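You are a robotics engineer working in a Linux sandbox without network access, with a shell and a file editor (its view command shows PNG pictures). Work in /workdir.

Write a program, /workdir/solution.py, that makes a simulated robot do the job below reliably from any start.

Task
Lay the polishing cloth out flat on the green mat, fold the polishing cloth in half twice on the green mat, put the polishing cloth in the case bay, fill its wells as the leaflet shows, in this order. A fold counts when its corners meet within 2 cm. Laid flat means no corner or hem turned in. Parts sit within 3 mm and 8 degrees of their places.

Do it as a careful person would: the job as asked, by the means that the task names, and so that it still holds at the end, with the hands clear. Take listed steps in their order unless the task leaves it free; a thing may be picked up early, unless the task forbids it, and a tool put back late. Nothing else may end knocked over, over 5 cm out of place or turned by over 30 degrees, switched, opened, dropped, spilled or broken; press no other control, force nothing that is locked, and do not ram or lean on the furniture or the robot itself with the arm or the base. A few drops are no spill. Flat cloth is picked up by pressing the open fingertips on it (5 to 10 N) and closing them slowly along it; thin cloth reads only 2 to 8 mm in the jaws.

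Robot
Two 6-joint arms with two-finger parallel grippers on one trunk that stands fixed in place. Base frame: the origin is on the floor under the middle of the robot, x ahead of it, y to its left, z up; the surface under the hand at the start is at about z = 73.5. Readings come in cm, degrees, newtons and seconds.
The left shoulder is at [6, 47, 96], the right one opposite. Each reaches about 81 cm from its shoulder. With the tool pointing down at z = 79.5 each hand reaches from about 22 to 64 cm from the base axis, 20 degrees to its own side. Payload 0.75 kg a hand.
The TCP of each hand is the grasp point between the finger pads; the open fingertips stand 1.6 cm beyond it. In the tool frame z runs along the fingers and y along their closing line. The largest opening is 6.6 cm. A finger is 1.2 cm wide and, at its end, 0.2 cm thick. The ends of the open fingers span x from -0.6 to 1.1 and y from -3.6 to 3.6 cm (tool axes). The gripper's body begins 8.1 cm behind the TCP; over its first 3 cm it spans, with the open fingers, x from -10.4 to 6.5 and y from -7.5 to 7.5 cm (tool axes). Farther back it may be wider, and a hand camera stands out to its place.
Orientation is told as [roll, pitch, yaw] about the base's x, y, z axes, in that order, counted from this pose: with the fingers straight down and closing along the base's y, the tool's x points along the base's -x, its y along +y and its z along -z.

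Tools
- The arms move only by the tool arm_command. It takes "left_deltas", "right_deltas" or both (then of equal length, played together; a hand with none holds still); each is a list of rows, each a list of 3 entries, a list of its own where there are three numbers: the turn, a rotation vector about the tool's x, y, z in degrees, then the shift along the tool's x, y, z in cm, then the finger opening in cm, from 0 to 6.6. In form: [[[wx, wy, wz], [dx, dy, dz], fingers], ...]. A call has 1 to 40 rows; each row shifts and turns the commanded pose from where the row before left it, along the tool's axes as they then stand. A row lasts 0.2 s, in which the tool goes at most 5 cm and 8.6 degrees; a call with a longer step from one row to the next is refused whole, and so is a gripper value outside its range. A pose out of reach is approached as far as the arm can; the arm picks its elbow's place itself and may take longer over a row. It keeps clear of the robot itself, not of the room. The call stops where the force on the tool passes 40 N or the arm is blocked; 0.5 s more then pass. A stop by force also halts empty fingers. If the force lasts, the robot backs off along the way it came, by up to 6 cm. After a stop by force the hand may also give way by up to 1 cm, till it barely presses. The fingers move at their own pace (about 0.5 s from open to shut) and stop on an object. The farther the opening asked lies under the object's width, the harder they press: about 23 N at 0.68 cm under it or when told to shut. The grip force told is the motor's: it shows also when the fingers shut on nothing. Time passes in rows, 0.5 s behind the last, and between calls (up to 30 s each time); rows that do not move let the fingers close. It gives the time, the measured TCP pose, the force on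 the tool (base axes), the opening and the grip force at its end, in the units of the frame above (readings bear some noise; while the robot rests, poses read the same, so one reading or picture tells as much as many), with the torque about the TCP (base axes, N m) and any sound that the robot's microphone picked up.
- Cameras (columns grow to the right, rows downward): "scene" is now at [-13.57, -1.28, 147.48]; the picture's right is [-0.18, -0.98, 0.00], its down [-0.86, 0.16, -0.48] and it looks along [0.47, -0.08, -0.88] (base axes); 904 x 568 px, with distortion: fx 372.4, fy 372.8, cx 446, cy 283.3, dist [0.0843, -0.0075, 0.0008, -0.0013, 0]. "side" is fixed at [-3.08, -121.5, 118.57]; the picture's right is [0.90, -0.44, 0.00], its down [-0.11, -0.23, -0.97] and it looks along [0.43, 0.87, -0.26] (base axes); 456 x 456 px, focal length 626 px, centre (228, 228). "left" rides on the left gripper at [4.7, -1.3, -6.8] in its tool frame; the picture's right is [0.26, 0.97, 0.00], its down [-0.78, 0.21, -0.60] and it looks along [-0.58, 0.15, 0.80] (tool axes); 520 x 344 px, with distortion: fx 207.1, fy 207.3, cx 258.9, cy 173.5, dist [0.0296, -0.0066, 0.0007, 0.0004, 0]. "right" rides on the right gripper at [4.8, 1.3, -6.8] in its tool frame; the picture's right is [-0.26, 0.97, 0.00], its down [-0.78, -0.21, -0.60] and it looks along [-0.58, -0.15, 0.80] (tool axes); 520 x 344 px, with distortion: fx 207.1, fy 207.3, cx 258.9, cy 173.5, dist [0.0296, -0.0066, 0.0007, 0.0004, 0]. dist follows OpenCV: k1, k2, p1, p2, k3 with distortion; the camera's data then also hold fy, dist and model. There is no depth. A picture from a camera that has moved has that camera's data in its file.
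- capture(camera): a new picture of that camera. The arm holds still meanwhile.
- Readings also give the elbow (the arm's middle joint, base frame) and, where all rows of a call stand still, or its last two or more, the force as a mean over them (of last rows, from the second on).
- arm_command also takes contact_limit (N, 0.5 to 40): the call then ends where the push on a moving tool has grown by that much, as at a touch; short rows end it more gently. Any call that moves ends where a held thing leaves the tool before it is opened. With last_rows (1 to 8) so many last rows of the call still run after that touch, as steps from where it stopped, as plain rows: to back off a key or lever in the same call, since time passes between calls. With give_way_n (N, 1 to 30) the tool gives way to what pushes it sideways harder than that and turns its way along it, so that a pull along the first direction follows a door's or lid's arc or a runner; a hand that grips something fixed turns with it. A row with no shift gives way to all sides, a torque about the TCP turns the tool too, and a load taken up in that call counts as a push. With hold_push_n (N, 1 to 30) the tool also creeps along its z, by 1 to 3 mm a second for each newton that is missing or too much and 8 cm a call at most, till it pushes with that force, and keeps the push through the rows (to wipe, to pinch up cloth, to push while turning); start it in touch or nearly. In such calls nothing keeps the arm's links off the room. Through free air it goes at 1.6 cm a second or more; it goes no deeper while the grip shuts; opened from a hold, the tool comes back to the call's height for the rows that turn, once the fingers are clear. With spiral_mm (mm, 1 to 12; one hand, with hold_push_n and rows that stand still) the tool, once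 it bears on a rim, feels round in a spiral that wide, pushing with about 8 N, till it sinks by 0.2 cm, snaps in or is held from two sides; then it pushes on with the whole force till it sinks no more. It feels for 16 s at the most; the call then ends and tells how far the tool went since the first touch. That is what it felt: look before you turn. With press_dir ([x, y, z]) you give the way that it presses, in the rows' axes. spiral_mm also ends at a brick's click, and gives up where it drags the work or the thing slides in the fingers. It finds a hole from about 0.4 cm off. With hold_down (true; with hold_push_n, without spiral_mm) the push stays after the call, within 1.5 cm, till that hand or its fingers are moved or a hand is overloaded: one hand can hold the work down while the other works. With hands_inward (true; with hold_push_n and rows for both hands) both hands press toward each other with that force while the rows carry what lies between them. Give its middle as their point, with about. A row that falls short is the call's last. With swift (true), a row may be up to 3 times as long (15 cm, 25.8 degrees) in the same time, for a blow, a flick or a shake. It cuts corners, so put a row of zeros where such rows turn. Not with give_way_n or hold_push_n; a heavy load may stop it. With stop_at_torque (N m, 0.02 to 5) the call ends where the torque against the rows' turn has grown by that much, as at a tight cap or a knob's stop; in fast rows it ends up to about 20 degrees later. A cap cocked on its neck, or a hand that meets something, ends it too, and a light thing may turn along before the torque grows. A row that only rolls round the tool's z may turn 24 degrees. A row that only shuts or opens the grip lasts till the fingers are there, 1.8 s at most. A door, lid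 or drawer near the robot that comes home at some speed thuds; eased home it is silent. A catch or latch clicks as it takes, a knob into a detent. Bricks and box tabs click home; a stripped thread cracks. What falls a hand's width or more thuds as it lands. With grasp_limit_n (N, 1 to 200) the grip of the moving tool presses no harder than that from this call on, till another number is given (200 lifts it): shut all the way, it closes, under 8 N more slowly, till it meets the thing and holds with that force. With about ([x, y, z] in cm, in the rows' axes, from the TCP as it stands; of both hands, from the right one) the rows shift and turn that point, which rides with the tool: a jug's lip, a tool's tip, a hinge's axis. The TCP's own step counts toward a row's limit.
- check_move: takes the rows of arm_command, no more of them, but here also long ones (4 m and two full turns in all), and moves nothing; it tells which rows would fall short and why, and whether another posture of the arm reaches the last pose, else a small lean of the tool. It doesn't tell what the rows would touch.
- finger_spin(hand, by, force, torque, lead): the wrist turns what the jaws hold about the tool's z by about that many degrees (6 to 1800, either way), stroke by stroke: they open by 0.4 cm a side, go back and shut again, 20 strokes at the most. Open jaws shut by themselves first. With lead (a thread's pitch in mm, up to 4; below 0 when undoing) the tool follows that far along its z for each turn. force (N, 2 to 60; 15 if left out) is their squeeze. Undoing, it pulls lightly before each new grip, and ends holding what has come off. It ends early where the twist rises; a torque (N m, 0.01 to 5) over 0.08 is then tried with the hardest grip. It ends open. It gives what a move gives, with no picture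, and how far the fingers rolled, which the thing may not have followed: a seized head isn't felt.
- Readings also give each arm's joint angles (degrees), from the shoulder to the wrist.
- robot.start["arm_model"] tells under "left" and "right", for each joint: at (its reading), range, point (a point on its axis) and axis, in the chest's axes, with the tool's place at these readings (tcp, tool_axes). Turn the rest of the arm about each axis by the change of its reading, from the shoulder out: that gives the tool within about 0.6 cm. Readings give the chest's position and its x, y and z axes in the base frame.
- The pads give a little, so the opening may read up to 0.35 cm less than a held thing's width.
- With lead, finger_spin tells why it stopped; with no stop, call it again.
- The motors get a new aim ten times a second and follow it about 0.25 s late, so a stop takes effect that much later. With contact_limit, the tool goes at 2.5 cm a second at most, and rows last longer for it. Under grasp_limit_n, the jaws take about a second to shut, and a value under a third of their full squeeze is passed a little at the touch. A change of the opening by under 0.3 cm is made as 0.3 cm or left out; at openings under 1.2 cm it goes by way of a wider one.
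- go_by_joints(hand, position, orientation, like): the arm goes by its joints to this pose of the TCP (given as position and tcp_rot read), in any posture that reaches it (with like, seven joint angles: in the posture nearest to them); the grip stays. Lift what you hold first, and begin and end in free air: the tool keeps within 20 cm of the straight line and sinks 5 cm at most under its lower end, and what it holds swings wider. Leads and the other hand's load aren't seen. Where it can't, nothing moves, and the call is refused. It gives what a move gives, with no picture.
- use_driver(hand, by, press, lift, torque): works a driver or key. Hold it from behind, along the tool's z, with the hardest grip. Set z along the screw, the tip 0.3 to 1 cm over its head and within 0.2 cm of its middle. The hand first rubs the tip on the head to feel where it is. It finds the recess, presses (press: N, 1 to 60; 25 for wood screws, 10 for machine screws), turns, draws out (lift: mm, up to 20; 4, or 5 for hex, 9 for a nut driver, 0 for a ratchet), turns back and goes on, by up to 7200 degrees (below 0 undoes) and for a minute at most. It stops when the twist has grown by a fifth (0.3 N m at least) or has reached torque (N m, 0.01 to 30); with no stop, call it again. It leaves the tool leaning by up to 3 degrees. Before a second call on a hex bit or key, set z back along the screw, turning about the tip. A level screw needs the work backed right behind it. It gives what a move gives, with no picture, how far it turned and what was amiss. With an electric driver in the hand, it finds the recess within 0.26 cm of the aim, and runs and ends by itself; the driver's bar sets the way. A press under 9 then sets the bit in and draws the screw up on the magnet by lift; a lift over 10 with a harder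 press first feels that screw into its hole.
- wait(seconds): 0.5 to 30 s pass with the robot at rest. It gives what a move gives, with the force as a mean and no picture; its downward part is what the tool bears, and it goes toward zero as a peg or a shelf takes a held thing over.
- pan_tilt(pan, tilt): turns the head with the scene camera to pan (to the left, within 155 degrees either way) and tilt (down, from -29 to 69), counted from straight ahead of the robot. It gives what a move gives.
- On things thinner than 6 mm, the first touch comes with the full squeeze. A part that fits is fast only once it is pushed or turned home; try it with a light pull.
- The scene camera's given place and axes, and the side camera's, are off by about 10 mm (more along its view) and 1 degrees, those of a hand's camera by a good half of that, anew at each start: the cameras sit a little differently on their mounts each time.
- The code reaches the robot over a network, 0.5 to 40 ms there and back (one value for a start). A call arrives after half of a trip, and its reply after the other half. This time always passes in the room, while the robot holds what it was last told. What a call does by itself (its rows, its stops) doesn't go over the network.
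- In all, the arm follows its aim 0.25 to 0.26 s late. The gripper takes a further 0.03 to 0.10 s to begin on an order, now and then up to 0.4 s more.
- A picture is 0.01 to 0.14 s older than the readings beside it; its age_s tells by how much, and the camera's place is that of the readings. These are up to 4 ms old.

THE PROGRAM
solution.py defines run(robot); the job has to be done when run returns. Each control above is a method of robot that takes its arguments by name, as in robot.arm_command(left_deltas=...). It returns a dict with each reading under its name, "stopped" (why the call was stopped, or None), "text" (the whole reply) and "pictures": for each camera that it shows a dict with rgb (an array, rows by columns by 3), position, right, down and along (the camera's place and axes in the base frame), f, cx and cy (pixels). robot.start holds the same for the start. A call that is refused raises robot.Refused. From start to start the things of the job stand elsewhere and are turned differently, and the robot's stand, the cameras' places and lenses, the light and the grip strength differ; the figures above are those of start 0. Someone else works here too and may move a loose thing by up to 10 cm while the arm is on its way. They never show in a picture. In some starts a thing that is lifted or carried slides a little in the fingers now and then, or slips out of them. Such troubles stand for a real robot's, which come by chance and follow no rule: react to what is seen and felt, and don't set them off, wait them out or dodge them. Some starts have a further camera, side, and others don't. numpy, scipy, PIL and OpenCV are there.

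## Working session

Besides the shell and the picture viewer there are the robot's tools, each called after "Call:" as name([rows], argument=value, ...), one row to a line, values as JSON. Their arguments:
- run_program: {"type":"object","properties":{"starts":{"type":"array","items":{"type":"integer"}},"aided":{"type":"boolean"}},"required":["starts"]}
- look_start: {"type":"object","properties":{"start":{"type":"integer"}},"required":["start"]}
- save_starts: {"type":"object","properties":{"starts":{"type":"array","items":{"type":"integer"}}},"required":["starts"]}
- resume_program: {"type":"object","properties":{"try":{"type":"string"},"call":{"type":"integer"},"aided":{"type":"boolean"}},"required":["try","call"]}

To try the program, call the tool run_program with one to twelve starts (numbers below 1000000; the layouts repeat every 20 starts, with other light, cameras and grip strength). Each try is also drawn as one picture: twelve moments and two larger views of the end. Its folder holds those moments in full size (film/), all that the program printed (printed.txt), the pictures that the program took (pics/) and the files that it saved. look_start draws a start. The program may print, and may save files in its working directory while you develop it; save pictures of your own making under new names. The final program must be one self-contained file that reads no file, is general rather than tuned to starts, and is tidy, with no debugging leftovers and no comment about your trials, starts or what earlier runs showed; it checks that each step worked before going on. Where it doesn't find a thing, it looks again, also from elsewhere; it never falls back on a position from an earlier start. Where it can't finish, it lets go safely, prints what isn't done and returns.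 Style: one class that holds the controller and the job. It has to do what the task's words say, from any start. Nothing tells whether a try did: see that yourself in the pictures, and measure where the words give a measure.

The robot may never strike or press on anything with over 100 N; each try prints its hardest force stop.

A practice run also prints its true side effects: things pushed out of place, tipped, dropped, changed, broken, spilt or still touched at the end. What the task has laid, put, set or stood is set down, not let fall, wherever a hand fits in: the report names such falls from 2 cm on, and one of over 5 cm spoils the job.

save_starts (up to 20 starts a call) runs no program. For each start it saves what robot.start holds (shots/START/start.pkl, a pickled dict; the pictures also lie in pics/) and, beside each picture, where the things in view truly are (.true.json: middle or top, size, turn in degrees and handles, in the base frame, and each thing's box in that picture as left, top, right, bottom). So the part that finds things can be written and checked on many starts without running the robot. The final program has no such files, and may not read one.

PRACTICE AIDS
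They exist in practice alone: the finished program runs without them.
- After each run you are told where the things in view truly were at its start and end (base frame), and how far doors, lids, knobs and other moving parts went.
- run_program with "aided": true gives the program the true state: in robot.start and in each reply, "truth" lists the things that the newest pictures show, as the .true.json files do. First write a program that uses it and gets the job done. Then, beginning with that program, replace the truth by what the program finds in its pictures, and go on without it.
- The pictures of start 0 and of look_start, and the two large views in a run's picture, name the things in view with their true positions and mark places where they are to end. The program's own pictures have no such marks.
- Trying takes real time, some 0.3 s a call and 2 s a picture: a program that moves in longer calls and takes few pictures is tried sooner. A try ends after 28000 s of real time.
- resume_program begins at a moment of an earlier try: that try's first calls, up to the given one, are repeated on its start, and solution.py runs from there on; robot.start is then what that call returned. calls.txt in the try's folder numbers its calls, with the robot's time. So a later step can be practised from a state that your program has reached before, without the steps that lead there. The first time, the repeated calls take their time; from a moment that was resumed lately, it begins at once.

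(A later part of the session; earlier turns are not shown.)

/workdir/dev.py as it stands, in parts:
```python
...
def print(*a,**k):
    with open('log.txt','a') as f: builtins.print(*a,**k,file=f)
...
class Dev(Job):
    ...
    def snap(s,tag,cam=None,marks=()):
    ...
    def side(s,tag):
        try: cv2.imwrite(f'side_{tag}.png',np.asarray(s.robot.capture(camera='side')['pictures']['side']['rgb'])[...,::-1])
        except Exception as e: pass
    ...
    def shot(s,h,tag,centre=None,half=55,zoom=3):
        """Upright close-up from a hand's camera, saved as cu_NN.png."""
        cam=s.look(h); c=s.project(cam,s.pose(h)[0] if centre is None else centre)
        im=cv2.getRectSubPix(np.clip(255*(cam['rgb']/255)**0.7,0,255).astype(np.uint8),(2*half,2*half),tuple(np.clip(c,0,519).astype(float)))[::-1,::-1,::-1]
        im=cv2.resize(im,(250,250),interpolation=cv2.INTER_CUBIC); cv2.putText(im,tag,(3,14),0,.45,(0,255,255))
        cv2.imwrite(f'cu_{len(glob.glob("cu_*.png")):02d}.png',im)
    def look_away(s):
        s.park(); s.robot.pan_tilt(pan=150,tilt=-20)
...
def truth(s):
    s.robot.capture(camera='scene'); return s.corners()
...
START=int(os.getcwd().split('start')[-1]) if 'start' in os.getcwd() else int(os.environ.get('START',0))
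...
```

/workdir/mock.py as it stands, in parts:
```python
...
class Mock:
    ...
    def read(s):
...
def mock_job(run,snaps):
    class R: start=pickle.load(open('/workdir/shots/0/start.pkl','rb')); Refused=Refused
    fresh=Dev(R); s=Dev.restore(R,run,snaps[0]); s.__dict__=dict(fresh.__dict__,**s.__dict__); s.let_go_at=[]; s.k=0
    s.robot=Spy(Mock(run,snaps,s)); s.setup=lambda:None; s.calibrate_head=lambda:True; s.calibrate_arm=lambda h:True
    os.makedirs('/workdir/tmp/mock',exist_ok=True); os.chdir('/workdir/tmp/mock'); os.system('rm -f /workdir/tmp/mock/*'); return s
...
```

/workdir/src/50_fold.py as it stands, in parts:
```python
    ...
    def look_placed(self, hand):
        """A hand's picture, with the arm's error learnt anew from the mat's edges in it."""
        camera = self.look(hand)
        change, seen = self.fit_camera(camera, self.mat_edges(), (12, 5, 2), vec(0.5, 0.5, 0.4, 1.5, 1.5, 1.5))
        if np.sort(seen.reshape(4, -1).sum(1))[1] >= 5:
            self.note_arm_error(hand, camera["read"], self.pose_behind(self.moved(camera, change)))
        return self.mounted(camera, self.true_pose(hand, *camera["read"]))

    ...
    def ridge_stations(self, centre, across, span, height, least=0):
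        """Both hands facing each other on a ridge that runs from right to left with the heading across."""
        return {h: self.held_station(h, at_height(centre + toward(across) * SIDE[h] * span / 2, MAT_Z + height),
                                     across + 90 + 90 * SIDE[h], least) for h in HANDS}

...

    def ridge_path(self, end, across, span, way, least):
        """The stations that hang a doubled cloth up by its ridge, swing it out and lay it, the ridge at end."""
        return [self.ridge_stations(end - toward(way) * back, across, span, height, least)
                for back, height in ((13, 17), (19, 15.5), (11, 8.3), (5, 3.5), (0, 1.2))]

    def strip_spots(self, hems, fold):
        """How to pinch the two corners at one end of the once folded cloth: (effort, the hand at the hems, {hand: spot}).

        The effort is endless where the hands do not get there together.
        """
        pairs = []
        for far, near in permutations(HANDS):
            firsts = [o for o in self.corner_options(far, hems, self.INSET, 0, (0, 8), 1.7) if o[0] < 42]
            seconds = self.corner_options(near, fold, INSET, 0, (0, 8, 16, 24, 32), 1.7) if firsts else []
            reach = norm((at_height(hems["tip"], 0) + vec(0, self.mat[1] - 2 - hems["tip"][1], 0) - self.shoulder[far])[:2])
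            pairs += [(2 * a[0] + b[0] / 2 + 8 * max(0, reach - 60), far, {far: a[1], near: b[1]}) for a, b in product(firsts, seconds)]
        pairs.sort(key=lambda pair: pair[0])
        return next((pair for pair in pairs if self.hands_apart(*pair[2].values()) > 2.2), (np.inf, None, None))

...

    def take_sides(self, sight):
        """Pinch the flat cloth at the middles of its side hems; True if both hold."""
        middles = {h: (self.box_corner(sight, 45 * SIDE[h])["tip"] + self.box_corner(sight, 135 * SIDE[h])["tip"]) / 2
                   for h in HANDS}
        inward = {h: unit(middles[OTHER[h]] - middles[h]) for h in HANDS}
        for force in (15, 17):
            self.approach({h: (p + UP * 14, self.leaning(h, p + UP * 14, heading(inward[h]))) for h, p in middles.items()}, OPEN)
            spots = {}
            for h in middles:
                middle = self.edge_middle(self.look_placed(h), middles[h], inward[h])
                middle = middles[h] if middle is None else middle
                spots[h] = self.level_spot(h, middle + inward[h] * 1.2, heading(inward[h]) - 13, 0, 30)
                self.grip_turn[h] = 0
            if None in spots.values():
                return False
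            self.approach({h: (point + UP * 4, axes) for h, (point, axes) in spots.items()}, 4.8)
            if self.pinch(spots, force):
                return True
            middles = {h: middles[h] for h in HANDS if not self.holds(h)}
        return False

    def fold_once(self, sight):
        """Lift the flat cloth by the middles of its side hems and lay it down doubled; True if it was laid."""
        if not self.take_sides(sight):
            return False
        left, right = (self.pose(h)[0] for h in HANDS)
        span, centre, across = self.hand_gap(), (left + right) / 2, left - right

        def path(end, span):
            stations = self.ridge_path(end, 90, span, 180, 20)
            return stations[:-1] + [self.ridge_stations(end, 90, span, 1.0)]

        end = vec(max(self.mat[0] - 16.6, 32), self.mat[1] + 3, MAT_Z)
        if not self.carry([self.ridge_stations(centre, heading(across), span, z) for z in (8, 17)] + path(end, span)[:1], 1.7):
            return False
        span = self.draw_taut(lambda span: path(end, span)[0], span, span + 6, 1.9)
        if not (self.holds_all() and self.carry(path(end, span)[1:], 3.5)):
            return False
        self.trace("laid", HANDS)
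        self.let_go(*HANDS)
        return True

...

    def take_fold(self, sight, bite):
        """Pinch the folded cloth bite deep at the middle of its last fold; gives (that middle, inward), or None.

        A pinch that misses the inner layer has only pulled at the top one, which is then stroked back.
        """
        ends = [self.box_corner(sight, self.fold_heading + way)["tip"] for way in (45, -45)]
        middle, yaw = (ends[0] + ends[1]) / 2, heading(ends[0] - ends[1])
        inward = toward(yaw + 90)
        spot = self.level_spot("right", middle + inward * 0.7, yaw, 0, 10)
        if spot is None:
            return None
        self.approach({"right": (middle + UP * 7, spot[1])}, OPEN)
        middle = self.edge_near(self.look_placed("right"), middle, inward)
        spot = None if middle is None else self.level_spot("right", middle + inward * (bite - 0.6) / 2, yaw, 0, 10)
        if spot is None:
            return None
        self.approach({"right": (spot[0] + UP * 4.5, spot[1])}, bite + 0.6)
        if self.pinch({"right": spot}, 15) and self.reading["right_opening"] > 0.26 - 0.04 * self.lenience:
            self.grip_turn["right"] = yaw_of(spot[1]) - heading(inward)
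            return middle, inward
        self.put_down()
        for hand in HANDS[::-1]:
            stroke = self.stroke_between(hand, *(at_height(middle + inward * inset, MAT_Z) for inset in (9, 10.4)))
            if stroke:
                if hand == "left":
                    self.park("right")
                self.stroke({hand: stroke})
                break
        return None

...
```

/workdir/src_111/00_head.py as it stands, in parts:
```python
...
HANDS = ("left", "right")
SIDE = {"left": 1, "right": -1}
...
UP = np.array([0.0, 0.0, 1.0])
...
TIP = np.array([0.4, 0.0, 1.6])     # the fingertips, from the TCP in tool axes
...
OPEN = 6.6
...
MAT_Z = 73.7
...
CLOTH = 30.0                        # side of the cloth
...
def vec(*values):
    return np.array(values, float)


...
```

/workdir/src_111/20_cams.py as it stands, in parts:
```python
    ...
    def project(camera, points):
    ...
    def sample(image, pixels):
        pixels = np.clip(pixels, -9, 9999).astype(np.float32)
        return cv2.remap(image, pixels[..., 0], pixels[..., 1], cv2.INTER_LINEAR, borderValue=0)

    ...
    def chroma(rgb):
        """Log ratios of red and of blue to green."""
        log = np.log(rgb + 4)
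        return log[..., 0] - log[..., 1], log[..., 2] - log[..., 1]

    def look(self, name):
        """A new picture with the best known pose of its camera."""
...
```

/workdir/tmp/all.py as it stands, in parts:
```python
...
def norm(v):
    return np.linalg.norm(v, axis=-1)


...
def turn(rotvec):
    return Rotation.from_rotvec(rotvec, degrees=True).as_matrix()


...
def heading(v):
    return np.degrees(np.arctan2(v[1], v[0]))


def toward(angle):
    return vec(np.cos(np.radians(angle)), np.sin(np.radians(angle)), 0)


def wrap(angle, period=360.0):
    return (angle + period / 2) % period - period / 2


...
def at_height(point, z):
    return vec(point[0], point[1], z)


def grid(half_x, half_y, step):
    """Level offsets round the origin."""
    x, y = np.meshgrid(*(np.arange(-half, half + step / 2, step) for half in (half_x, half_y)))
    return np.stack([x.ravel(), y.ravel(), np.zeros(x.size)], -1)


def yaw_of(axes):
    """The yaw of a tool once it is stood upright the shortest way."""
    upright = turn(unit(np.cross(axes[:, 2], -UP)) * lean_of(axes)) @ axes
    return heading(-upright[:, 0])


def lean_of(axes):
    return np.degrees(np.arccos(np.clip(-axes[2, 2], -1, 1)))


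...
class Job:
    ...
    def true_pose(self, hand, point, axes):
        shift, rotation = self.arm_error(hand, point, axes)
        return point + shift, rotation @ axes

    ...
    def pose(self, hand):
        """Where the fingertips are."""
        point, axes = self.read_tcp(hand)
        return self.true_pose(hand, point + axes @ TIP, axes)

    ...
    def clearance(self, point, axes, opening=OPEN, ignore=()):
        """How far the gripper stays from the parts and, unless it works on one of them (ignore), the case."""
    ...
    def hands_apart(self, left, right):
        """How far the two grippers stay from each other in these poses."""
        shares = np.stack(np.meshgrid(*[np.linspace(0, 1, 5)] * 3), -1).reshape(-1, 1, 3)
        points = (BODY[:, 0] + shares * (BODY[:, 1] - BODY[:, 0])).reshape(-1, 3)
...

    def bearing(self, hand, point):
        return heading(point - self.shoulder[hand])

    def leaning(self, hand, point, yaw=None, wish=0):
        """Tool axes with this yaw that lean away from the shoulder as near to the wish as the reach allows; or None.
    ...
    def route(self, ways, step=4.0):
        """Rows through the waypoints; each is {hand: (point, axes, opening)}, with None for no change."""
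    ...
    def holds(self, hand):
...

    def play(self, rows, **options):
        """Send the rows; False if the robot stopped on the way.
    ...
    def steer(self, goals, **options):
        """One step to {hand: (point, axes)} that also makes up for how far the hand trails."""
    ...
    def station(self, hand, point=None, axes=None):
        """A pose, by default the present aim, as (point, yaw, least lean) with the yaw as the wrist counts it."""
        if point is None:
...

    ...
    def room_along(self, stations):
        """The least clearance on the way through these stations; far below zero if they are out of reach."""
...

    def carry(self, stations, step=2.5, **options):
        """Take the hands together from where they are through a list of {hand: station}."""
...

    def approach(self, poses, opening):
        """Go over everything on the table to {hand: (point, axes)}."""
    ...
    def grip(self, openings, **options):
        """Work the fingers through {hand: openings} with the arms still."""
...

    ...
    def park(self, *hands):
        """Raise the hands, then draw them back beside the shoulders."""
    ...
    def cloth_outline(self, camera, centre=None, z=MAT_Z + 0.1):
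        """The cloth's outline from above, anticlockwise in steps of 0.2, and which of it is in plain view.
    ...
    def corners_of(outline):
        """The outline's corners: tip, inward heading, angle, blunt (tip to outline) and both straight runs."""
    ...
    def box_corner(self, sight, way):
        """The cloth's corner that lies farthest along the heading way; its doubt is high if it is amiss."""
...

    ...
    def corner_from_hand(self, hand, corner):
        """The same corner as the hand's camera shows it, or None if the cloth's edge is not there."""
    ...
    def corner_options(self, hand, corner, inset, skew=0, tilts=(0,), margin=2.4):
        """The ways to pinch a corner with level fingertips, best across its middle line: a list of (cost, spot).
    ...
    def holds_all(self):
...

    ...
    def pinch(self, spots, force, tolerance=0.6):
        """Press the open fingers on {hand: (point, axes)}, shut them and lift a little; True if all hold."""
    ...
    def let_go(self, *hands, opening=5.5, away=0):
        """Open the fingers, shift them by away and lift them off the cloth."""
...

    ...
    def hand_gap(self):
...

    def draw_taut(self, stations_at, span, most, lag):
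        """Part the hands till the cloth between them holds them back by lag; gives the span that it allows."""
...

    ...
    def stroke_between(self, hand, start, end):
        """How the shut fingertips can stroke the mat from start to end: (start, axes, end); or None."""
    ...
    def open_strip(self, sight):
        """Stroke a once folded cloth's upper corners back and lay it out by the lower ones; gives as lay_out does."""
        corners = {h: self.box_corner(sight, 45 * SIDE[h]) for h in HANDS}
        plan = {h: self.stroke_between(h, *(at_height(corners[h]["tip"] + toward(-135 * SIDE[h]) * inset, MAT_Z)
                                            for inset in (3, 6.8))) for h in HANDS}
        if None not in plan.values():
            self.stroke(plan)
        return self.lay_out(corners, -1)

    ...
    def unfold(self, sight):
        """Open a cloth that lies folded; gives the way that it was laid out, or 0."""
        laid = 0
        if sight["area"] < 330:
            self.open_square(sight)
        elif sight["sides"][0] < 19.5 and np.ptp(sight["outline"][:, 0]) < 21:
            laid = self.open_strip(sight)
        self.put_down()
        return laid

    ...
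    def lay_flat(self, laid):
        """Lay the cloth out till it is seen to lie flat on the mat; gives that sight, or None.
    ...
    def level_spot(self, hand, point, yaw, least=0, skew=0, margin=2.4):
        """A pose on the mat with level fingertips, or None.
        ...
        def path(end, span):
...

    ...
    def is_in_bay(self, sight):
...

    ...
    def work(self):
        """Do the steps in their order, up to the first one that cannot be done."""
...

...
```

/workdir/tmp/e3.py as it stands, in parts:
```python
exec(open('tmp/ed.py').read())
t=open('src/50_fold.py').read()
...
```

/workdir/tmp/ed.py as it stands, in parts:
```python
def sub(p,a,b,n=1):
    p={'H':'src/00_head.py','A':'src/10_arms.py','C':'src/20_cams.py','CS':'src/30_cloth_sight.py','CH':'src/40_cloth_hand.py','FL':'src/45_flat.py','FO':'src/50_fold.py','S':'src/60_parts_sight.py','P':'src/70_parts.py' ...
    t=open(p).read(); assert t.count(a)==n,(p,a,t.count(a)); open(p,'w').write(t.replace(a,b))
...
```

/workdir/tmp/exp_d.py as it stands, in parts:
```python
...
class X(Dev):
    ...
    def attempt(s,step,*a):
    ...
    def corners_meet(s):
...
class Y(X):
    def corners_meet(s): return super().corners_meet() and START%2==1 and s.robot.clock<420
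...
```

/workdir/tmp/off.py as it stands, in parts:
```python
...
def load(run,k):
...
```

```bash
cd /workdir && cp -r src src_112 && cat tmp/ed.py && cat > tmp/e113.py <<'EOF'
exec(open('tmp/ed.py').read())
import re
f='src/50_fold.py'; t=open(f).read()
a=t.index('    def strip_spots'); b=t.index('    def take_sides'); t=t[:a]+t[b:]
a=t.index('    def fold_once'); b=t.index('    def take_fold')
t=t[:a]+'''    def slant(self):
        """The heading of the first fold that brings both corners of the strip's near end within easy reach."""
        return np.clip(65 - 0.8 * self.mat[1], 50, 66)

    def fold_once(self, sight):
        """Lift the flat cloth by the middles of its side hems and lay it down doubled; True if it was laid."""
        if not self.take_sides(sight):
            return False
        left, right = (self.pose(h)[0] for h in HANDS)
        span, centre, across, slant = self.hand_gap(), (left + right) / 2, left - right, self.slant()
        end = (vec(max(self.mat[0] - 17.8, 29.5), self.mat[1] + 17.8, MAT_Z) + toward(slant) * vec(1, -1, 0) * CLOTH / 2
               + toward(slant - 90) * 1.7)

        def ridge(back, height, span):
            return self.ridge_stations(end + toward(slant - 90) * back, slant, span, height, 20 * (back > 0))

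        if not self.carry([self.ridge_stations(centre, heading(across), span, z) for z in (8, 17)] + [ridge(13, 17, span)], 1.7):
            return False
        span = self.draw_taut(lambda span: ridge(13, 17, span), span, span + 6, 1.9)
        if not (self.holds_all() and self.carry([ridge(*at, span) for at in ((18.5, 15.5), (11, 8.3), (5, 3.5), (0, 1))], 3.5)):
            return False
        self.trace("laid", HANDS)
        self.let_go(*HANDS)
        return True

    INSET, HANG, SHORT = 1.3, 32, 0

    def strip_spots(self, corners, insets):
        """Spots for pinching the strip's corners, both from outside and clear of each other; or None."""
        options = {h: [option for option in self.corner_options(h, corners[h], insets[h], 0, tilts, 1.7)
                       if least < wrap(yaw_of(option[1][1]) - corners[h]["yaw"]) < most]
                   for h, tilts, least, most in (("left", (0, 8, 16, 24, 32), -71, 11), ("right", (0, 8), -31, 31))}
        pairs = sorted(product(options["left"], options["right"]), key=lambda pair: pair[0][0] + 4 * pair[1][0])
        return next(({"left": a, "right": b} for (_, a), (_, b) in pairs if self.hands_apart(a, b) > 2.2), None)

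    def layer_left(self, corner):
        """Whether the right hand's camera shows cloth still lying where the corner was lifted from."""
        camera = self.look("right")
        patch = corner["tip"] + (grid(0.6, 0.4, 0.2) + vec(1.2, 0, 0)) @ turn(UP * corner["yaw"]).T
        rgb = self.sample(camera["rgb"], self.project(camera, patch)[None])
        share = np.mean(self.chroma(rgb)[0] > 0.06)
        self.trace("R left %.2f" % share, [])
        return share > 0.3

    def take_strip(self, sight):
        """Pinch the once folded cloth's near end, left at the fold and right at both hems; True if all of it is held."""
        corners = {h: self.box_corner(sight, self.slant() + 180 - 45 * SIDE[h]) for h in HANDS}
        insets = {"left": 1.6, "right": self.INSET}
        spots = self.strip_spots(corners, insets)
        if spots is None:
            return False
        self.trace("R spots %s" % ["%.0f/%.0f" % (wrap(yaw_of(a) - corners[h]["yaw"]), lean_of(a)) for h, (_, a) in spots.items()], [])
        for _ in range(4):
            empty = [h for h in HANDS if not self.holds(h)]
            self.approach({h: (spots[h][0] + UP * 4.5, spots[h][1]) for h in empty}, OPEN)
            for h in empty:
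                corners[h] = self.corner_from_hand(h, corners[h]) or corners[h]
                inset = insets[h] + 0.5 * min(1, lean_of(spots[h][1]) / 15) * (h == "right")
                spots[h] = at_height(corners[h]["tip"] + toward(corners[h]["yaw"]) * inset, MAT_Z), spots[h][1]
            self.approach({h: (spots[h][0] + UP * 4, spots[h][1]) for h in empty}, min(OPEN, 2 * self.INSET + 2.8))
            if not self.pinch({h: spots[h] for h in empty}, 14, 0.25):
                continue
            along = toward(self.slant())
            self.play(self.route([{h: (point + UP * 4.5 + along * 3, axes, None) for h, (point, axes) in spots.items()}], 1.5))
            if not self.layer_left(corners["right"]):
                return True
            self.play(self.route([{h: (point + UP * z, axes, None) for h, (point, axes) in spots.items()} for z in (2, 0.8)], 1.2))
            self.let_go("right", opening=3.6)
        return False

    def tail_corners(self, camera, told):
        """The corners that a camera shows near those told as {hand: corner}, as far as it shows them."""
        found = {}
        for h, corner in told.items():
            def unlike(other):
                return norm(other["tip"] - corner["tip"]) / 3.5 + abs(wrap(other["yaw"] - corner["yaw"])) / 40

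            outline = self.cloth_outline(camera, corner["tip"])
            best = min(self.corners_of(outline) if outline else [], key=unlike, default=None)
            if best and unlike(best) < 2:
                found[h] = best
                self.trace("tail %s %s %s %.1f y%.0f a%.0f b%.1f" % (camera["name"], h, best["tip"] - self.mat, unlike(best), best["yaw"], best["angle"], best["blunt"]), [])
        return found

    def fold_again(self, sight):
        """Hang the once folded cloth up by one end, lay its tail toward the robot and the held end back onto that.

        So it is the free tail that turns over, and the pinched corners come to lie as they were taken.
        """
        if not self.take_strip(sight):
            return False
        held = {h: self.station(h) for h in HANDS}
        span, taken = self.hand_gap(), heading(held["left"][0] - held["right"][0]) - 90

        def stations(start, way, *places):
            """Both hands across the heading way, the right one at places (ahead of start, height)."""
            return [{h: (at_height(start + toward(way) * ahead + toward(way + 90) * span * (h == "left"), MAT_Z + height),
                         held[h][1] + way - taken, held[h][2]) for h in HANDS} for ahead, height in places]

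        laying = (-4, self.HANG), (8, 23), (22, 11), (20.5, 6.5)
        starts = [vec(max(self.mat[0] - 16.5, 29), max(self.mat[1] - 16, -9) + shift, MAT_Z) for shift in range(9)]
        start = max(starts, key=lambda start: min(2.5, self.room_along(stations(start, 0, *laying, (0, 1)))))
        self.trace("R start %s" % (start - self.mat)[:2].round(1), [])
        self.carry(stations(held["right"][0], taken, (2, 14)), 2.5)
        for _ in range(3):
            if not (self.carry(stations(start, 0, laying[0]), 2.5) and self.grip({h: [0] * 4 for h in HANDS})):
                return False
            self.peek("hung")
            if not (self.carry(stations(start, 0, *laying[1:]), 2.5) and self.holds_all()):
                return False
            corners = self.tail_corners(self.look("scene"), {h: {"tip": start + toward(90) * (7 + 7.6 * SIDE[h]) - toward(0),
                                                                 "yaw": -45 * SIDE[h]} for h in HANDS})
            self.peek("tail")
            if len(corners) == 2 and abs(norm(corners["left"]["tip"] - corners["right"]["tip"]) - 15.1) < 1.2:
                break
        else:
            return False
        way = heading(corners["left"]["tip"] - corners["right"]["tip"]) - 90
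        inset = toward(way + 45) * self.INSET + toward(way) * self.SHORT
        if not self.carry(stations(corners["right"]["tip"] + inset, way, (13, 7.5), (6, 5.5), (2.2, 4.2)), 2):
            return False
        self.grip({h: [0] for h in HANDS})
        corners.update(self.tail_corners(self.look_placed("right"), {"right": corners["right"]}))
        self.peek("over")
        for place in stations(corners["right"]["tip"] + inset, way, (1, 2.6), (0.2, 1.5), (0, 1), (0, 0.7)):
            self.steer({h: (point, self.leaning(h, point, yaw, lean)) for h, (point, yaw, lean) in place.items()})
        self.trace("laid off %s" % [(self.pose(h)[0] - place[h][0]).round(2) for h in HANDS], HANDS)
        self.peek("laid")
        self.let_go(*HANDS, opening=3)
        self.peek("free")
        self.fold_heading = way
        return True

'''+t[b:]
a=t.index('    def ridge_path'); b=t.index('    def take_sides'); t=t[:a]+t[b:]
open(f,'w').write(t)
sub('FL','''        corners = {h: self.box_corner(sight, 45 * SIDE[h]) for h in HANDS}
        plan = {h: self.stroke_between(h, *(at_height(corners[h]["tip"] + toward(-135 * SIDE[h]) * inset, MAT_Z)''','''        corners = {h: self.box_corner(sight, self.slant() - 90 + 45 * SIDE[h]) for h in HANDS}
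        plan = {h: self.stroke_between(h, *(at_height(corners[h]["tip"] + toward(self.slant() + 90 + 45 * SIDE[h]) * inset, MAT_Z)''')
sub('FL','''np.ptp(sight["outline"][:, 0]) < 21''','''np.ptp(sight["outline"] @ toward(self.slant() - 90)) < 21''')
EOF
python3 tmp/e113.py; grep -n "ridge_path\|ROLL" src/*.py; sed -n '/def sample/,/def project/p;/def chroma/,/^$/p;/def look(/,/^$/p' src/20_cams.py
cat > tmp/exp_i.py <<'EOF'
exec(open('/workdir/tmp/exp_d.py').read().split('class Y')[0])
VAR={}
class Z(X):
    LIMIT=215
    def pairs(s):
        c=truth(s); return None if c is None else (c-s.mat)[s.order]
    def trace(s,tag,hands):
        if tag=='pinch' and getattr(s,'inF2',0): print('R p',*['%.2f'%s.reading[h+'_opening'] for h in hands])
        super().trace(tag,hands)
    def layer_left(s,corner):
        hand='right'; s.grip({hand:[0]}); op=s.reading[hand+'_opening']; r=super().layer_left(corner); s.shot(hand,'%d pinch %.2f'%(START,op),half=150)
        c=s.pairs(); p=s.pose(hand)[0]-s.mat
        ok=c is None or "mock" in os.getcwd() or (c[:2,2].min()>p[2]-2 and norm(c[:2]-p).max()<3.2)
        print('R both',ok,'%.2f'%op); print('held',None if c is None else (c[:2]-p).round(1).tolist()); return not ok
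    def peek(s,tag):
        if tag in('hung','tail','over','laid','free'):
            if tag in('over','laid','free'): s.shot('right','%d %s %.2f'%(START,tag,s.reading['right_opening']),half=150)
            if tag=='hung': s.side('hung%d'%s.k)
            if tag in('hung','tail','laid'): s.snap(tag); c=s.corners(); c=None if c is None else (c-s.mat)[s.order]
            else: c=s.pairs()
            print('TRUE',tag,None if c is None else c.round(2).tolist(),(s.pose('right')[0]-s.mat).round(2),s.reading['right_opening'])
            if tag=='tail' and c is not None: print('R tail',(c[3]-c[2]).round(1),'held %.1f'%norm(c[0]-c[1]))
    def do_cloth(s):
        s.INSET,s.HANG=VAR.get(START,(1.3,32))
        sight=s.lay_flat(0); s.LIMIT=1e9; s.fold_heading=-90; sight=s.attempt(s.fold_once,sight); s.inF2=1
        c=s.corners(); o=np.argsort(c[:,1]); s.order=np.r_[o[:2][np.argsort(c[o[:2],2])],o[2:][np.argsort(c[o[2:],2])]]; print('TRUE strip',(c-s.mat)[s.order].round(2).tolist())
        print('R var',s.INSET,s.HANG,'gaps %.1f %.1f'%(norm(c[o[0]]-c[o[1]]),norm(c[o[2]]-c[o[3]])))
        if 415<sight['area']<465: sight=s.attempt(s.fold_again,sight); print('TRUE end',(s.corners()-s.mat)[s.order].round(2).tolist())
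        s.inF2=0
        if 200<sight['area']<260: sight=s.attempt(s.stow_cloth,sight,2.0); print('TRUE bay',(s.corners()-s.mat)[s.order].round(2).tolist()); s.is_in_bay(sight) and s.corners_meet()
        return False
def run(robot):
    s=Dev(robot); s.__class__=Z
    try: s.work()
    except Timeout: print('R timeout')
    except Exception: print(traceback.format_exc())
    finally: s.held=None; s.look_away()
for i,k in enumerate([740,742,744,746,747,750,751,753,756,757,758,759]): VAR[k]=((1.1,1.5,2.0)[i%3],(32,28)[i%2])
EOF
cp tmp/exp_i.py solution.py; START=744 python3 mock.py 111_start704 3,4,4,4,4,4; grep -a "^R\|tail\|STOP" tmp/mock/log.txt | cut -c1-200 | head -30
```

```text
def sub(p,a,b,n=1):
    p={'H':'src/00_head.py','A':'src/10_arms.py','C':'src/20_cams.py','CS':'src/30_cloth_sight.py','CH':'src/40_cloth_hand.py','FL':'src/45_flat.py','FO':'src/50_fold.py','S':'src/60_parts_sight.py','P':'src/70_parts.py','J':'src/90_job.py'}.get(p,p)
    t=open(p).read(); assert t.count(a)==n,(p,a,t.count(a)); open(p,'w').write(t.replace(a,b))
def put(p,name,text):
    """Replace the method name (with its decorator) by text."""
    import re
    p={'H':'src/00_head.py','A':'src/10_arms.py','C':'src/20_cams.py','CS':'src/30_cloth_sight.py','CH':'src/40_cloth_hand.py','FL':'src/45_flat.py','FO':'src/50_fold.py','S':'src/60_parts_sight.py','P':'src/70_parts.py','J':'src/90_job.py'}.get(p,p)
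    t=open(p).read(); m=re.search(r'(    @staticmethod\n)?    def %s\(.*?(?=\n\n    (?:def |@|# -)|\Z)'%name,t,re.S); assert m,name
    new=t[:m.start()]+text.strip('\n')+t[m.end():] if text.strip() else t[:m.start()].rstrip('\n')+t[m.end():]
    open(p,'w').write(new.rstrip('\n')+'\n')
src/00_head.py:39:ROLL = 33                           # how far the hands tip over as they lay the second fold down
    def sample(image, pixels):
        pixels = np.clip(pixels, -9, 9999).astype(np.float32)
        return cv2.remap(image, pixels[..., 0], pixels[..., 1], cv2.INTER_LINEAR, borderValue=0)

    @staticmethod
    def chroma(rgb):
    def chroma(rgb):
        """Log ratios of red and of blue to green."""
        """Log ratios of red and of blue to green."""
        log = np.log(rgb + 4)
        log = np.log(rgb + 4)
        return log[..., 0] - log[..., 1], log[..., 2] - log[..., 1]
        return log[..., 0] - log[..., 1], log[..., 2] - log[..., 1]


    def look(self, name):
    def look(self, name):
        """A new picture with the best known pose of its camera."""
        """A new picture with the best known pose of its camera."""
        camera = self.camera_of(self.robot.capture(camera=name)["pictures"][name])
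        camera = self.camera_of(self.robot.capture(camera=name)["pictures"][name])
        camera["rgb"] *= self.gains[name].astype(np.float32)
        camera["rgb"] *= self.gains[name].astype(np.float32)
        camera["name"] = name
        camera["name"] = name
        if name == "scene":
        if name == "scene":
            return self.moved(camera, self.head_error)
            return self.moved(camera, self.head_error)
        offset, axes = self.told_mount[name]
        offset, axes = self.told_mount[name]
        tool = camera["axes"] @ axes.T
        tool = camera["axes"] @ axes.T
        camera["read"] = (camera["at"] - tool @ offset, tool)
        camera["read"] = (camera["at"] - tool @ offset, tool)
        return self.mounted(camera, self.true_pose(name, *camera["read"]))
        return self.mounted(camera, self.true_pose(name, *camera["read"]))


    def scene_views(self):
        """Pictures of the table with the hands parked: in the head's usual pose, then, if asked for, in others."""
        self.park()
        for count, change in enumerate(((0, 0), (-20, 5), (20, -5))):
            if count or self.glancing:
                pan, tilt = (self.gaze + change).tolist()
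                self.reading, self.glancing = self.robot.pan_tilt(pan=pan, tilt=tilt), count > 0
            yield self.look("scene")

    def mounted(self, camera, pose):
        offset, axes = self.mount[camera["name"]]
        return dict(camera, at=pose[0] + pose[1] @ offset, axes=pose[1] @ axes)

    def pose_behind(self, camera):
        """The pose of the hand that carries this camera."""
        offset, axes = self.mount[camera["name"]]
        tool = camera["axes"] @ axes.T
        return camera["at"] - tool @ offset, tool

    def edge_hits(self, camera, points, outward, width, strength):
        """Search across model edges, width pixels to each side.

        strength(inside, outside) rates the colours on both sides of a place.
        Gives the best pixels, the edges' normals in the picture and the ratings.
        """
        pixels = self.project(camera, points)
        normals = unit(self.project(camera, points + outward * 1e-2) - pixels)
        steps = np.arange(-width - 2, width + 2.01, 0.25)
        lines = pixels[:, None] + normals[:, None] * steps[None, :, None]
        colours = self.sample(cv2.GaussianBlur(camera["rgb"], (0, 0), 0.7), lines)
        rating = strength(colours[:, :-16], colours[:, 16:]) * (colours.sum(-1).min(1) > 0)[:, None]
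        peak = rating * np.abs(colours[:, 11:-5] - colours[:, 5:-11]).sum(-1)
        rows, best = np.arange(len(points)), peak.argmax(1)
        return lines[rows, best + 8], normals, rating[rows, best]

    def fit_camera(self, camera, edges, widths, spread):
        """Correct a camera's pose on known edges: a list of (points, along, outward, strength).

        spread tells how far each of the six numbers may be off, 0 for none.
        Gives the change, and for each point whether it was seen in its place.
        """
        points, along = (np.concatenate([edge[i] for edge in edges]) for i in (0, 1))
        change, seen = np.zeros(6), np.zeros(len(points), bool)
        for width in widths:
            guess = self.moved(camera, change)
            found = [self.edge_hits(guess, p, out, width, strength) for p, _, out, strength in edges]
            hits, _, rating = (np.concatenate(column) for column in zip(*found))
            good = rating > 0
            if good.sum() < 12:
                return change, np.zeros(len(points), bool)
            tangent = unit(self.project(guess, points + along * 1e-2) - self.project(guess, points))
            across = tangent[:, ::-1] * vec(1, -1)

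            def misses(x):
                return ((self.project(self.moved(camera, x), points) - hits) * across).sum(1)

            def costs(x, scale):
                off = misses(x * spread)[good] / max(scale, 0.5)
                return np.r_[np.sign(off) * np.sqrt(np.log1p(off ** 2)), x / 2]

            for scale in (width / 3, width / 8):
                change = spread * least_squares(costs, change / np.maximum(spread, 1e-9), args=(scale,), max_nfev=15).x
            seen = good & (np.abs(misses(change)) < 1.2)
        return change, seen

    # ----------------------------------------------------------- calibration

    @staticmethod
    def finger_edges(opening):
        """Points on the fingertips' outline as the hand's camera sees it, with tangents and normals."""
        points, along, outward = [], [], []
        for side in (1, -1):
            front, back = vec(0.486, opening / 2, 0), vec(-0.486, opening / 2 - 0.01, -0.02)
            rim = front + vec(0, 0.19, 0)
            for a, b, out in ((front, back, vec(0, -1, 0)), (rim, rim + vec(0.62, 1.27, -3), vec(1, 0, 0.2)),
                              (back, back + vec(-1.09, 0.31, -3), vec(-0.3, -1, 0))):
                mirror = vec(1, side, 1)
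                points += [(a + (b - a) * f) * mirror for f in np.linspace(0.15, 0.85, 8)]
                along += [(b - a) * mirror] * 8
                outward += [out * mirror] * 8
        return np.array(points), np.array(along), np.array(outward)

    def calibrate_mount(self, camera):
        """Find where a hand's camera sits from its view of the open fingers."""
        hand = camera["name"]
        view = dict(camera, at=self.told_mount[hand][0], axes=self.told_mount[hand][1])
        points, along, outward = self.finger_edges(self.reading[hand + "_opening"])
        normals = unit(self.project(view, points + outward * 1e-2) - self.project(view, points))
        light = cv2.GaussianBlur(np.log(view["rgb"][..., 1] + 25), (0, 0), 2)
        axis = np.arange(-2.2, 2.21, 0.17)
        shifts = np.stack(np.meshgrid(axis, axis, axis), -1).reshape(-1, 3)
        pixels = self.project(view, points[None] - shifts[:, None])
        contrast = self.sample(light, pixels + 3 * normals) - self.sample(light, pixels - 3 * normals)
        view["at"] = view["at"] + shifts[np.clip(contrast, 0, 0.6).mean(1).argmax()]

        def brighter(inside, outside):
            return 1.0 * (outside[..., 1] > 1.25 * inside[..., 1] + 4)

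        change, seen = self.fit_camera(view, [(points, along, outward, brighter)], (6, 3, 2),
                                       vec(1, 1, 1, 0.2, 0.2, 0.2))
        if seen.mean() < 0.7:
            return False
        view = self.moved(view, change)
        self.mount[hand] = (view["at"], view["axes"])
        return True

    def on_mat(self, x, y, z=MAT_Z):
        return at_height(self.mat + self.mat_axes @ vec(x, y, 0), z)

    def mat_edges(self):
        def green_to_wood(inside, outside):
            red, blue = self.chroma(outside)
            return 1.0 * ((self.chroma(inside)[0] < -0.22) & (inside[..., 1] > 35) & (red > -0.14) & (red < 0.26)
                          & (blue < -0.06) & (outside[..., 0] > 1.35 * inside[..., 0]))

        edges = []
        for angle in (0, 90, 180, 270):
            out, along = self.mat_axes @ toward(angle), self.mat_axes @ toward(angle + 90)
            points = self.mat + out * MAT / 2 + along * np.linspace(-17.5, 17.5, 30)[:, None]
            edges.append((points, np.tile(along, (30, 1)), np.tile(out, (30, 1)), green_to_wood))
        return edges

    def fit_to_mat(self, camera, widths, spread):
        """The change that puts the camera right by the mat's edges, or None if too few show."""
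        change, seen = self.fit_camera(camera, self.mat_edges(), widths, spread)
        sides = np.sort(seen.reshape(4, -1).sum(1))
        return change if sides[1] >= 7 and sides.sum() >= 45 else None

    def balance_colours(self, camera):
        """Set a camera's gains so that the mat has its known colour."""
        grid = np.array([[self.on_mat(x, y) for x in range(-16, 17, 2)] for y in range(-16, 17, 2)])
        colours = self.sample(camera["rgb"], self.project(camera, grid)).reshape(-1, 3)
        colours = colours[(self.chroma(colours)[0] < -0.25) & (colours[:, 1] > 55)]
        if len(colours) > 30:
            gains = vec(71, 114, 94) / np.median(colours, 0)
            self.gains[camera["name"]] = self.gains[camera["name"]] * gains / gains[1]

    def find_mat(self, camera):
        red, _ = self.chroma(cv2.GaussianBlur(camera["rgb"], (0, 0), 1.2))
        green = (red < -0.27) & (camera["rgb"][..., 1] > camera["rgb"][..., 2]) & (camera["rgb"][..., 1] > 45)
        green = cv2.morphologyEx(green.astype(np.uint8), cv2.MORPH_OPEN, np.ones((3, 3), np.uint8))
        outlines = cv2.findContours(green, cv2.RETR_EXTERNAL, cv2.CHAIN_APPROX_NONE)[0]
        for outline in sorted(outlines, key=cv2.contourArea, reverse=True)[:3]:
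            points = self.on_plane(camera, outline[:, 0], MAT_Z)[:, :2].astype(np.float32)
            centre, size, angle = cv2.minAreaRect(points)
            if max(abs(s - MAT) for s in size) < 4:
                self.mat, self.mat_axes = at_height(centre, MAT_Z), turn(UP * wrap(angle, 90))
                return True
        return False

    def calibrate_head(self):
        """Find the mat and set the scene camera right by it."""
        for pan, tilt in ((0, 48), (15, 44), (-15, 52)):
            self.reading = self.robot.pan_tilt(pan=pan, tilt=tilt)
            camera = self.look("scene")
            if self.find_mat(camera):
                change = self.fit_to_mat(camera, (6, 3, 2), vec(1, 1, 1, 0.7, 0.7, 1.5))
                if change is not None:
                    self.head_error, self.gaze = change, vec(pan, tilt)
                    self.balance_colours(self.moved(camera, change))
                    return True
        return False

    def calibrate_arm(self, hand):
        """Look at the mat from two places to learn the camera's mount and the arm's error."""
        side = SIDE[hand]
        mounted = False
        for x, y, z, yaw in ((-12, 9, 25, -30), (3, 15, 25, -90), (-13, 12, 20, -60), (-8, 14, 30, -45)):
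            point = self.on_mat(x, y * side, TABLE_Z + z)
            axes = self.leaning(hand, point, yaw * side)
            if axes is None:
                continue
            self.move(hand, point, axes, OPEN, 4.8, rest=2)
            camera = self.look(hand)
            mounted = mounted or self.calibrate_mount(camera)
            camera = self.mounted(camera, self.true_pose(hand, *camera["read"]))
            change = self.fit_to_mat(camera, (26, 12, 5, 2), vec(1, 1, 0.7, 3, 3, 3)) if mounted else None
            if change is not None:
                camera = self.moved(camera, change)
                self.note_arm_error(hand, camera["read"], self.pose_behind(camera))
                if len(self.arm_errors[hand]) == 1:
                    self.balance_colours(camera)
                else:
                    break
        self.park(hand)
        return bool(self.arm_errors[hand])
90 calls; 56 lines
no traceback
R flat@3 a870 lnrf [29.7 29.6 29.1 29.4] diag [41.3 42. ] z [0.1 0.1 0.2 0.4] top 0.6 over -0.1 #0
R fold_once True 0.20/0.20 a443 [15.  30.3]  @29 #1
R var 2.0 32 gaps 0.4 0.2
R p 0.20 0.20
R both True 0.20
[62] tail scene right [-17.46 -12.63   0.1 ] 0.9 y45 a90 b0.4 t=50
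[63] SNAP 3 tail t=50 [[-3.5, 17.5, 0.1], [-3.4, -11.7, 0.1], [-3.2, -11.8, 0.4], [-3.6, 17.7, 0.2]] top 74.6 open 0.52
TRUE tail [[-3.4, -11.7, 0.1], [-3.2, -11.8, 0.4], [-3.5, 17.5, 0.1], [-3.6, 17.7, 0.2]] [ 4.23 -8.52  6.78] 0.2
R tail [-0.1  0.2  0.1] held 0.4
[70] tail scene right [-17.46 -12.63   0.1 ] 0.9 y45 a90 b0.4 t=55
[71] SNAP 5 tail t=55 [[-3.5, 17.5, 0.1], [-3.4, -11.7, 0.1], [-3.2, -11.8, 0.4], [-3.6, 17.7, 0.2]] top 74.6 open 0.52
TRUE tail [[-3.4, -11.7, 0.1], [-3.2, -11.8, 0.4], [-3.5, 17.5, 0.1], [-3.6, 17.7, 0.2]] [ 4.23 -8.52  6.78] 0.2
R tail [-0.1  0.2  0.1] held 0.4
[78] tail scene right [-17.46 -12.63   0.1 ] 0.9 y45 a90 b0.4 t=60
[79] SNAP 7 tail t=60 [[-3.5, 17.5, 0.1], [-3.4, -11.7, 0.1], [-3.2, -11.8, 0.4], [-3.6, 17.7, 0.2]] top 74.6 open 0.52
TRUE tail [[-3.4, -11.7, 0.1], [-3.2, -11.8, 0.4], [-3.5, 17.5, 0.1], [-3.6, 17.7, 0.2]] [ 4.23 -8.52  6.78] 0.2
R tail [-0.1  0.2  0.1] held 0.4
R fold_again False 0.20/0.20 a443 [15.  30.3]  @68 #8
```

```bash
cd /workdir && python3 - <<'EOF'
exec(open('tmp/ed.py').read())
sub('H','ROLL = 33                           # how far the hands tip over as they lay the second fold down\n','')
sub('FO','''                break
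        else:
            return False
        way = heading(corners["left"]["tip"] - corners["right"]["tip"]) - 90
''','''                break
        if "right" not in corners:
            return False
        way = heading(corners["left"]["tip"] - corners["right"]["tip"]) - 90 if "left" in corners else corners["right"]["yaw"] - 45
''')
EOF
cat > tmp/p3.py <<'EOF'
import sys; sys.path.insert(0,'/workdir')
import mock
from mock import *
from multiprocessing import Pool
seen=pickle.load(open('/workdir/tmp/seen.pkl','rb'))
def one(L):
    s=mock_job(seen[L],[1]); s.trace=lambda *a:None; out=[]; stat={}
    s.corner_from_hand=lambda h,c:c; s.tail_corners=lambda cam,told:told; s.layer_left=lambda c:False; s.look_placed=s.look=lambda h:None
    play,carry=s.play,s.carry
    def pl(rows,**o):
        for r in rows:
            P={h:(s.true_pose(h,r[h][0]+r[h][1]@TIP,r[h][1]) if h in r else s.pose(h)) for h in HANDS}
            stat['apart']=min(stat.get('apart',99),s.hands_apart(*P.values())); stat['clear']=min(stat.get('clear',99),*[s.clearance(*P[h],3) for h in HANDS])
            for h in HANDS: stat['lean'+h[0]]=max(stat.get('lean'+h[0],0),lean_of(P[h][1])); stat['yaw'+h[0]]=max(stat.get('yaw'+h[0],0),abs(wrap(yaw_of(P[h][1])-s.bearing(h,P[h][0]))))
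        return play(rows,**o)
    s.play=pl
    def sides(sight):
        s.approach({h:s.level_spot(h,s.mat+vec(-1,13.8*SIDE[h],0),-90*SIDE[h]-13,0,30) for h in HANDS},0); return True
    s.take_sides=sides; lg=s.let_go; at=[]
    def let_go(*a,**k): at.append([s.pose(h) for h in HANDS]); lg(*a,**k)
    s.let_go=let_go
    r=s.fold_once(None); out.append('F1 %s '%r+' '.join('%s %.0f'%kv for kv in stat.items())); stat.clear(); s.park(); stat.clear()
    if not r: return L,out
    phi=s.slant(); a,b=toward(phi),toward(phi-90); end=(at[0][0][0]+at[0][1][0])/2; F=at_height(end-15*a-1.7*b,MAT_Z); H=F+15*b
    s.box_corner=lambda sight,way:{'tip':F if abs(wrap(way-phi-135))<1 else H,'yaw':way+180}
    r=s.fold_again(None); out.append('H %s F2 %s '%((H-s.mat)[:2].round(),r)+' '.join('%s %.1f'%kv for kv in stat.items()))
    if r:
        p=at[-1][1][0]; out.append('end %s %s'%((p-s.mat)[:2].round(),['%.0f/%.0f'%(yaw_of(x),lean_of(x)) for _,x in at[-1]]))
        m=p+vec(14.3,6.6,0); sp=s.level_spot('right',m-vec(.7,0,0),90,0,10); out.append('stow %s'%(sp and '%.0f/%.0f'%(yaw_of(sp[1]),lean_of(sp[1]))))
    return L,[str(s.mat[:2].round())]+out
with Pool(4) as p:
    for L,o in p.map(one,sorted(seen)): print('L%-2d'%L,' | '.join(o))
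EOF
nproc; time python3 tmp/p3.py
```

```text
2
L0  [53.  7.] | F1 True apart 6 clear 5 leanl 40 yawl 93 leanr 20 yawr 50 | H [ -5. -16.] F2 True apart 0.0 clear 2.2 leanl 32.2 yawl 61.4 leanr 30.0 yawr 62.5 | end [-17. -13.] ['-52/20', '48/0'] | stow 90/18
L1  [53. 18.] | F1 True apart 9 clear 2 leanl 34 yawl 114 leanr 36 yawr 41 | H [ -6. -15.] F2 True apart 0.0 clear 0.9 leanl 32.0 yawl 54.1 leanr 50.0 yawr 44.6 | end [-17. -13.] ['-46/16', '44/20'] | stow None
L2  [45. 12.] | F1 True apart 6 clear 5 leanl 28 yawl 100 leanr 20 yawr 42 | H [ -3. -15.] F2 True apart 0.0 clear 2.5 leanl 32.5 yawl 59.1 leanr 22.0 yawr 48.9 | end [-16. -16.] ['-53/16', '47/0'] | stow 90/14
L3  [45.  6.] | F1 True apart 5 clear 4 leanl 34 yawl 89 leanr 20 yawr 46 | H [ -3. -16.] F2 True apart 0.0 clear 2.4 leanl 32.7 yawl 68.6 leanr 18.0 yawr 58.5 | end [-16. -12.] ['-55/20', '45/8'] | stow 90/8
L4  [51.  3.] | F1 True apart 5 clear 5 leanl 46 yawl 140 leanr 20 yawr 51 | H [ -5. -16.] F2 True apart 0.0 clear 3.0 leanl 38.0 yawl 68.4 leanr 22.0 yawr 66.5 | end [-17. -12.] ['-54/26', '46/0'] | stow 90/10
L5  [55. 17.] | F1 True apart 9 clear 1 leanl 50 yawl 113 leanr 44 yawr 42 | H [ -6. -15.] F2 True apart 1.3 clear 0.6 leanl 32.0 yawl 53.3 leanr 50.0 yawr 37.3 | end [-17. -14.] ['-46/20', '34/26'] | stow None
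L6  [46.  8.] | F1 True apart 5 clear 4 leanl 34 yawl 92 leanr 20 yawr 42 | H [ -4. -16.] F2 True apart 0.0 clear 2.1 leanl 32.0 yawl 65.2 leanr 16.0 yawr 55.9 | end [-17. -13.] ['-53/18', '47/0'] | stow 90/6
L7  [49. -5.] | F1 True apart 5 clear 4 leanl 50 yawl 76 leanr 20 yawr 56 | H [ -4. -16.] F2 True apart 0.0 clear 3.4 leanl 38.0 yawl 50.8 leanr 26.0 yawr 76.3 | end [-17.  -4.] ['-92/24', '48/0'] | stow 90/12
L8  [48.  3.] | F1 True apart 5 clear 5 leanl 34 yawl 84 leanr 20 yawr 50 | H [ -4. -16.] F2 True apart 0.0 clear 2.3 leanl 32.4 yawl 71.6 leanr 12.0 yawr 64.6 | end [-17. -11.] ['-55/22', '45/8'] | stow 90/0
L9  [43.  6.] | F1 True apart 5 clear 1 leanl 36 yawl 90 leanr 20 yawr 44 | H [ -1. -16.] F2 True apart 0.0 clear 0.9 leanl 32.6 yawl 68.0 leanr 30.0 yawr 57.9 | end [-14.  -9.] ['-55/16', '45/8'] | stow 90/24
L10 [45. 10.] | F1 True apart 6 clear 1 leanl 32 yawl 96 leanr 20 yawr 42 | H [ -3. -16.] F2 True apart 0.0 clear 0.5 leanl 32.0 yawl 62.5 leanr 32.0 yawr 52.9 | end [-16. -11.] ['-53/16', '47/0'] | stow 90/28
L11 [50. 15.] | F1 True apart 7 clear 4 leanl 42 yawl 107 leanr 24 yawr 42 | H [ -6. -15.] F2 True apart 0.0 clear 1.8 leanl 32.3 yawl 52.4 leanr 32.0 yawr 46.7 | end [-17. -14.] ['-55/22', '45/8'] | stow 90/30
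L12 [51. 11.] | F1 True apart 6 clear 3 leanl 38 yawl 99 leanr 26 yawr 44 | H [ -5. -16.] F2 True apart 0.0 clear 1.3 leanl 32.0 yawl 57.6 leanr 38.0 yawr 54.6 | end [-17. -13.] ['-54/20', '46/2'] | stow 90/38
L13 [52. 12.] | F1 True apart 7 clear 3 leanl 36 yawl 102 leanr 26 yawr 45 | H [ -6. -15.] F2 True apart 0.0 clear 1.9 leanl 32.2 yawl 54.8 leanr 34.0 yawr 53.8 | end [-17. -15.] ['-53/18', '47/2'] | stow 90/30
L14 [46. 17.] | F1 True apart 8 clear 3 leanl 28 yawl 110 leanr 26 yawr 38 | H [ -5. -15.] F2 True apart 0.0 clear 2.1 leanl 32.4 yawl 51.8 leanr 42.0 yawr 41.6 | end [-17. -11.] ['-55/14', '45/8'] | stow 80/40
L15 [53. 11.] | F1 True apart 7 clear 3 leanl 36 yawl 100 leanr 28 yawr 47 | H [ -5. -16.] F2 True apart 0.0 clear 2.9 leanl 32.0 yawl 56.3 leanr 42.0 yawr 55.5 | end [-17. -11.] ['-54/18', '46/4'] | stow 80/38
L16 [51.  7.] | F1 True apart 5 clear 5 leanl 40 yawl 91 leanr 20 yawr 48 | H [ -5. -16.] F2 True apart 0.0 clear 1.0 leanl 32.0 yawl 64.3 leanr 22.0 yawr 60.9 | end [-17. -15.] ['-52/24', '48/0'] | stow 90/10
L17 [47.  6.] | F1 True apart 5 clear 5 leanl 30 yawl 89 leanr 20 yawr 47 | H [ -4. -16.] F2 True apart 0.0 clear 2.5 leanl 33.1 yawl 68.7 leanr 20.0 yawr 59.4 | end [-17. -12.] ['-53/18', '47/0'] | stow 90/8
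L18 [51.  2.] | F1 True apart 5 clear 5 leanl 42 yawl 84 leanr 20 yawr 52 | H [ -4. -16.] F2 True apart 0.0 clear 3.4 leanl 36.0 yawl 50.4 leanr 24.0 yawr 68.6 | end [-17. -11.] ['-74/22', '46/0'] | stow 90/14
L19 [48.  1.] | F1 True apart 5 clear 5 leanl 44 yawl 81 leanr 20 yawr 52 | H [ -4. -16.] F2 True apart 0.0 clear 2.8 leanl 34.1 yawl 44.8 leanr 26.0 yawr 68.7 | end [-17.  -9.] ['-84/24', '46/8'] | stow 90/16
real	0m27.611s
user	0m51.349s
sys	0m0.298s
```

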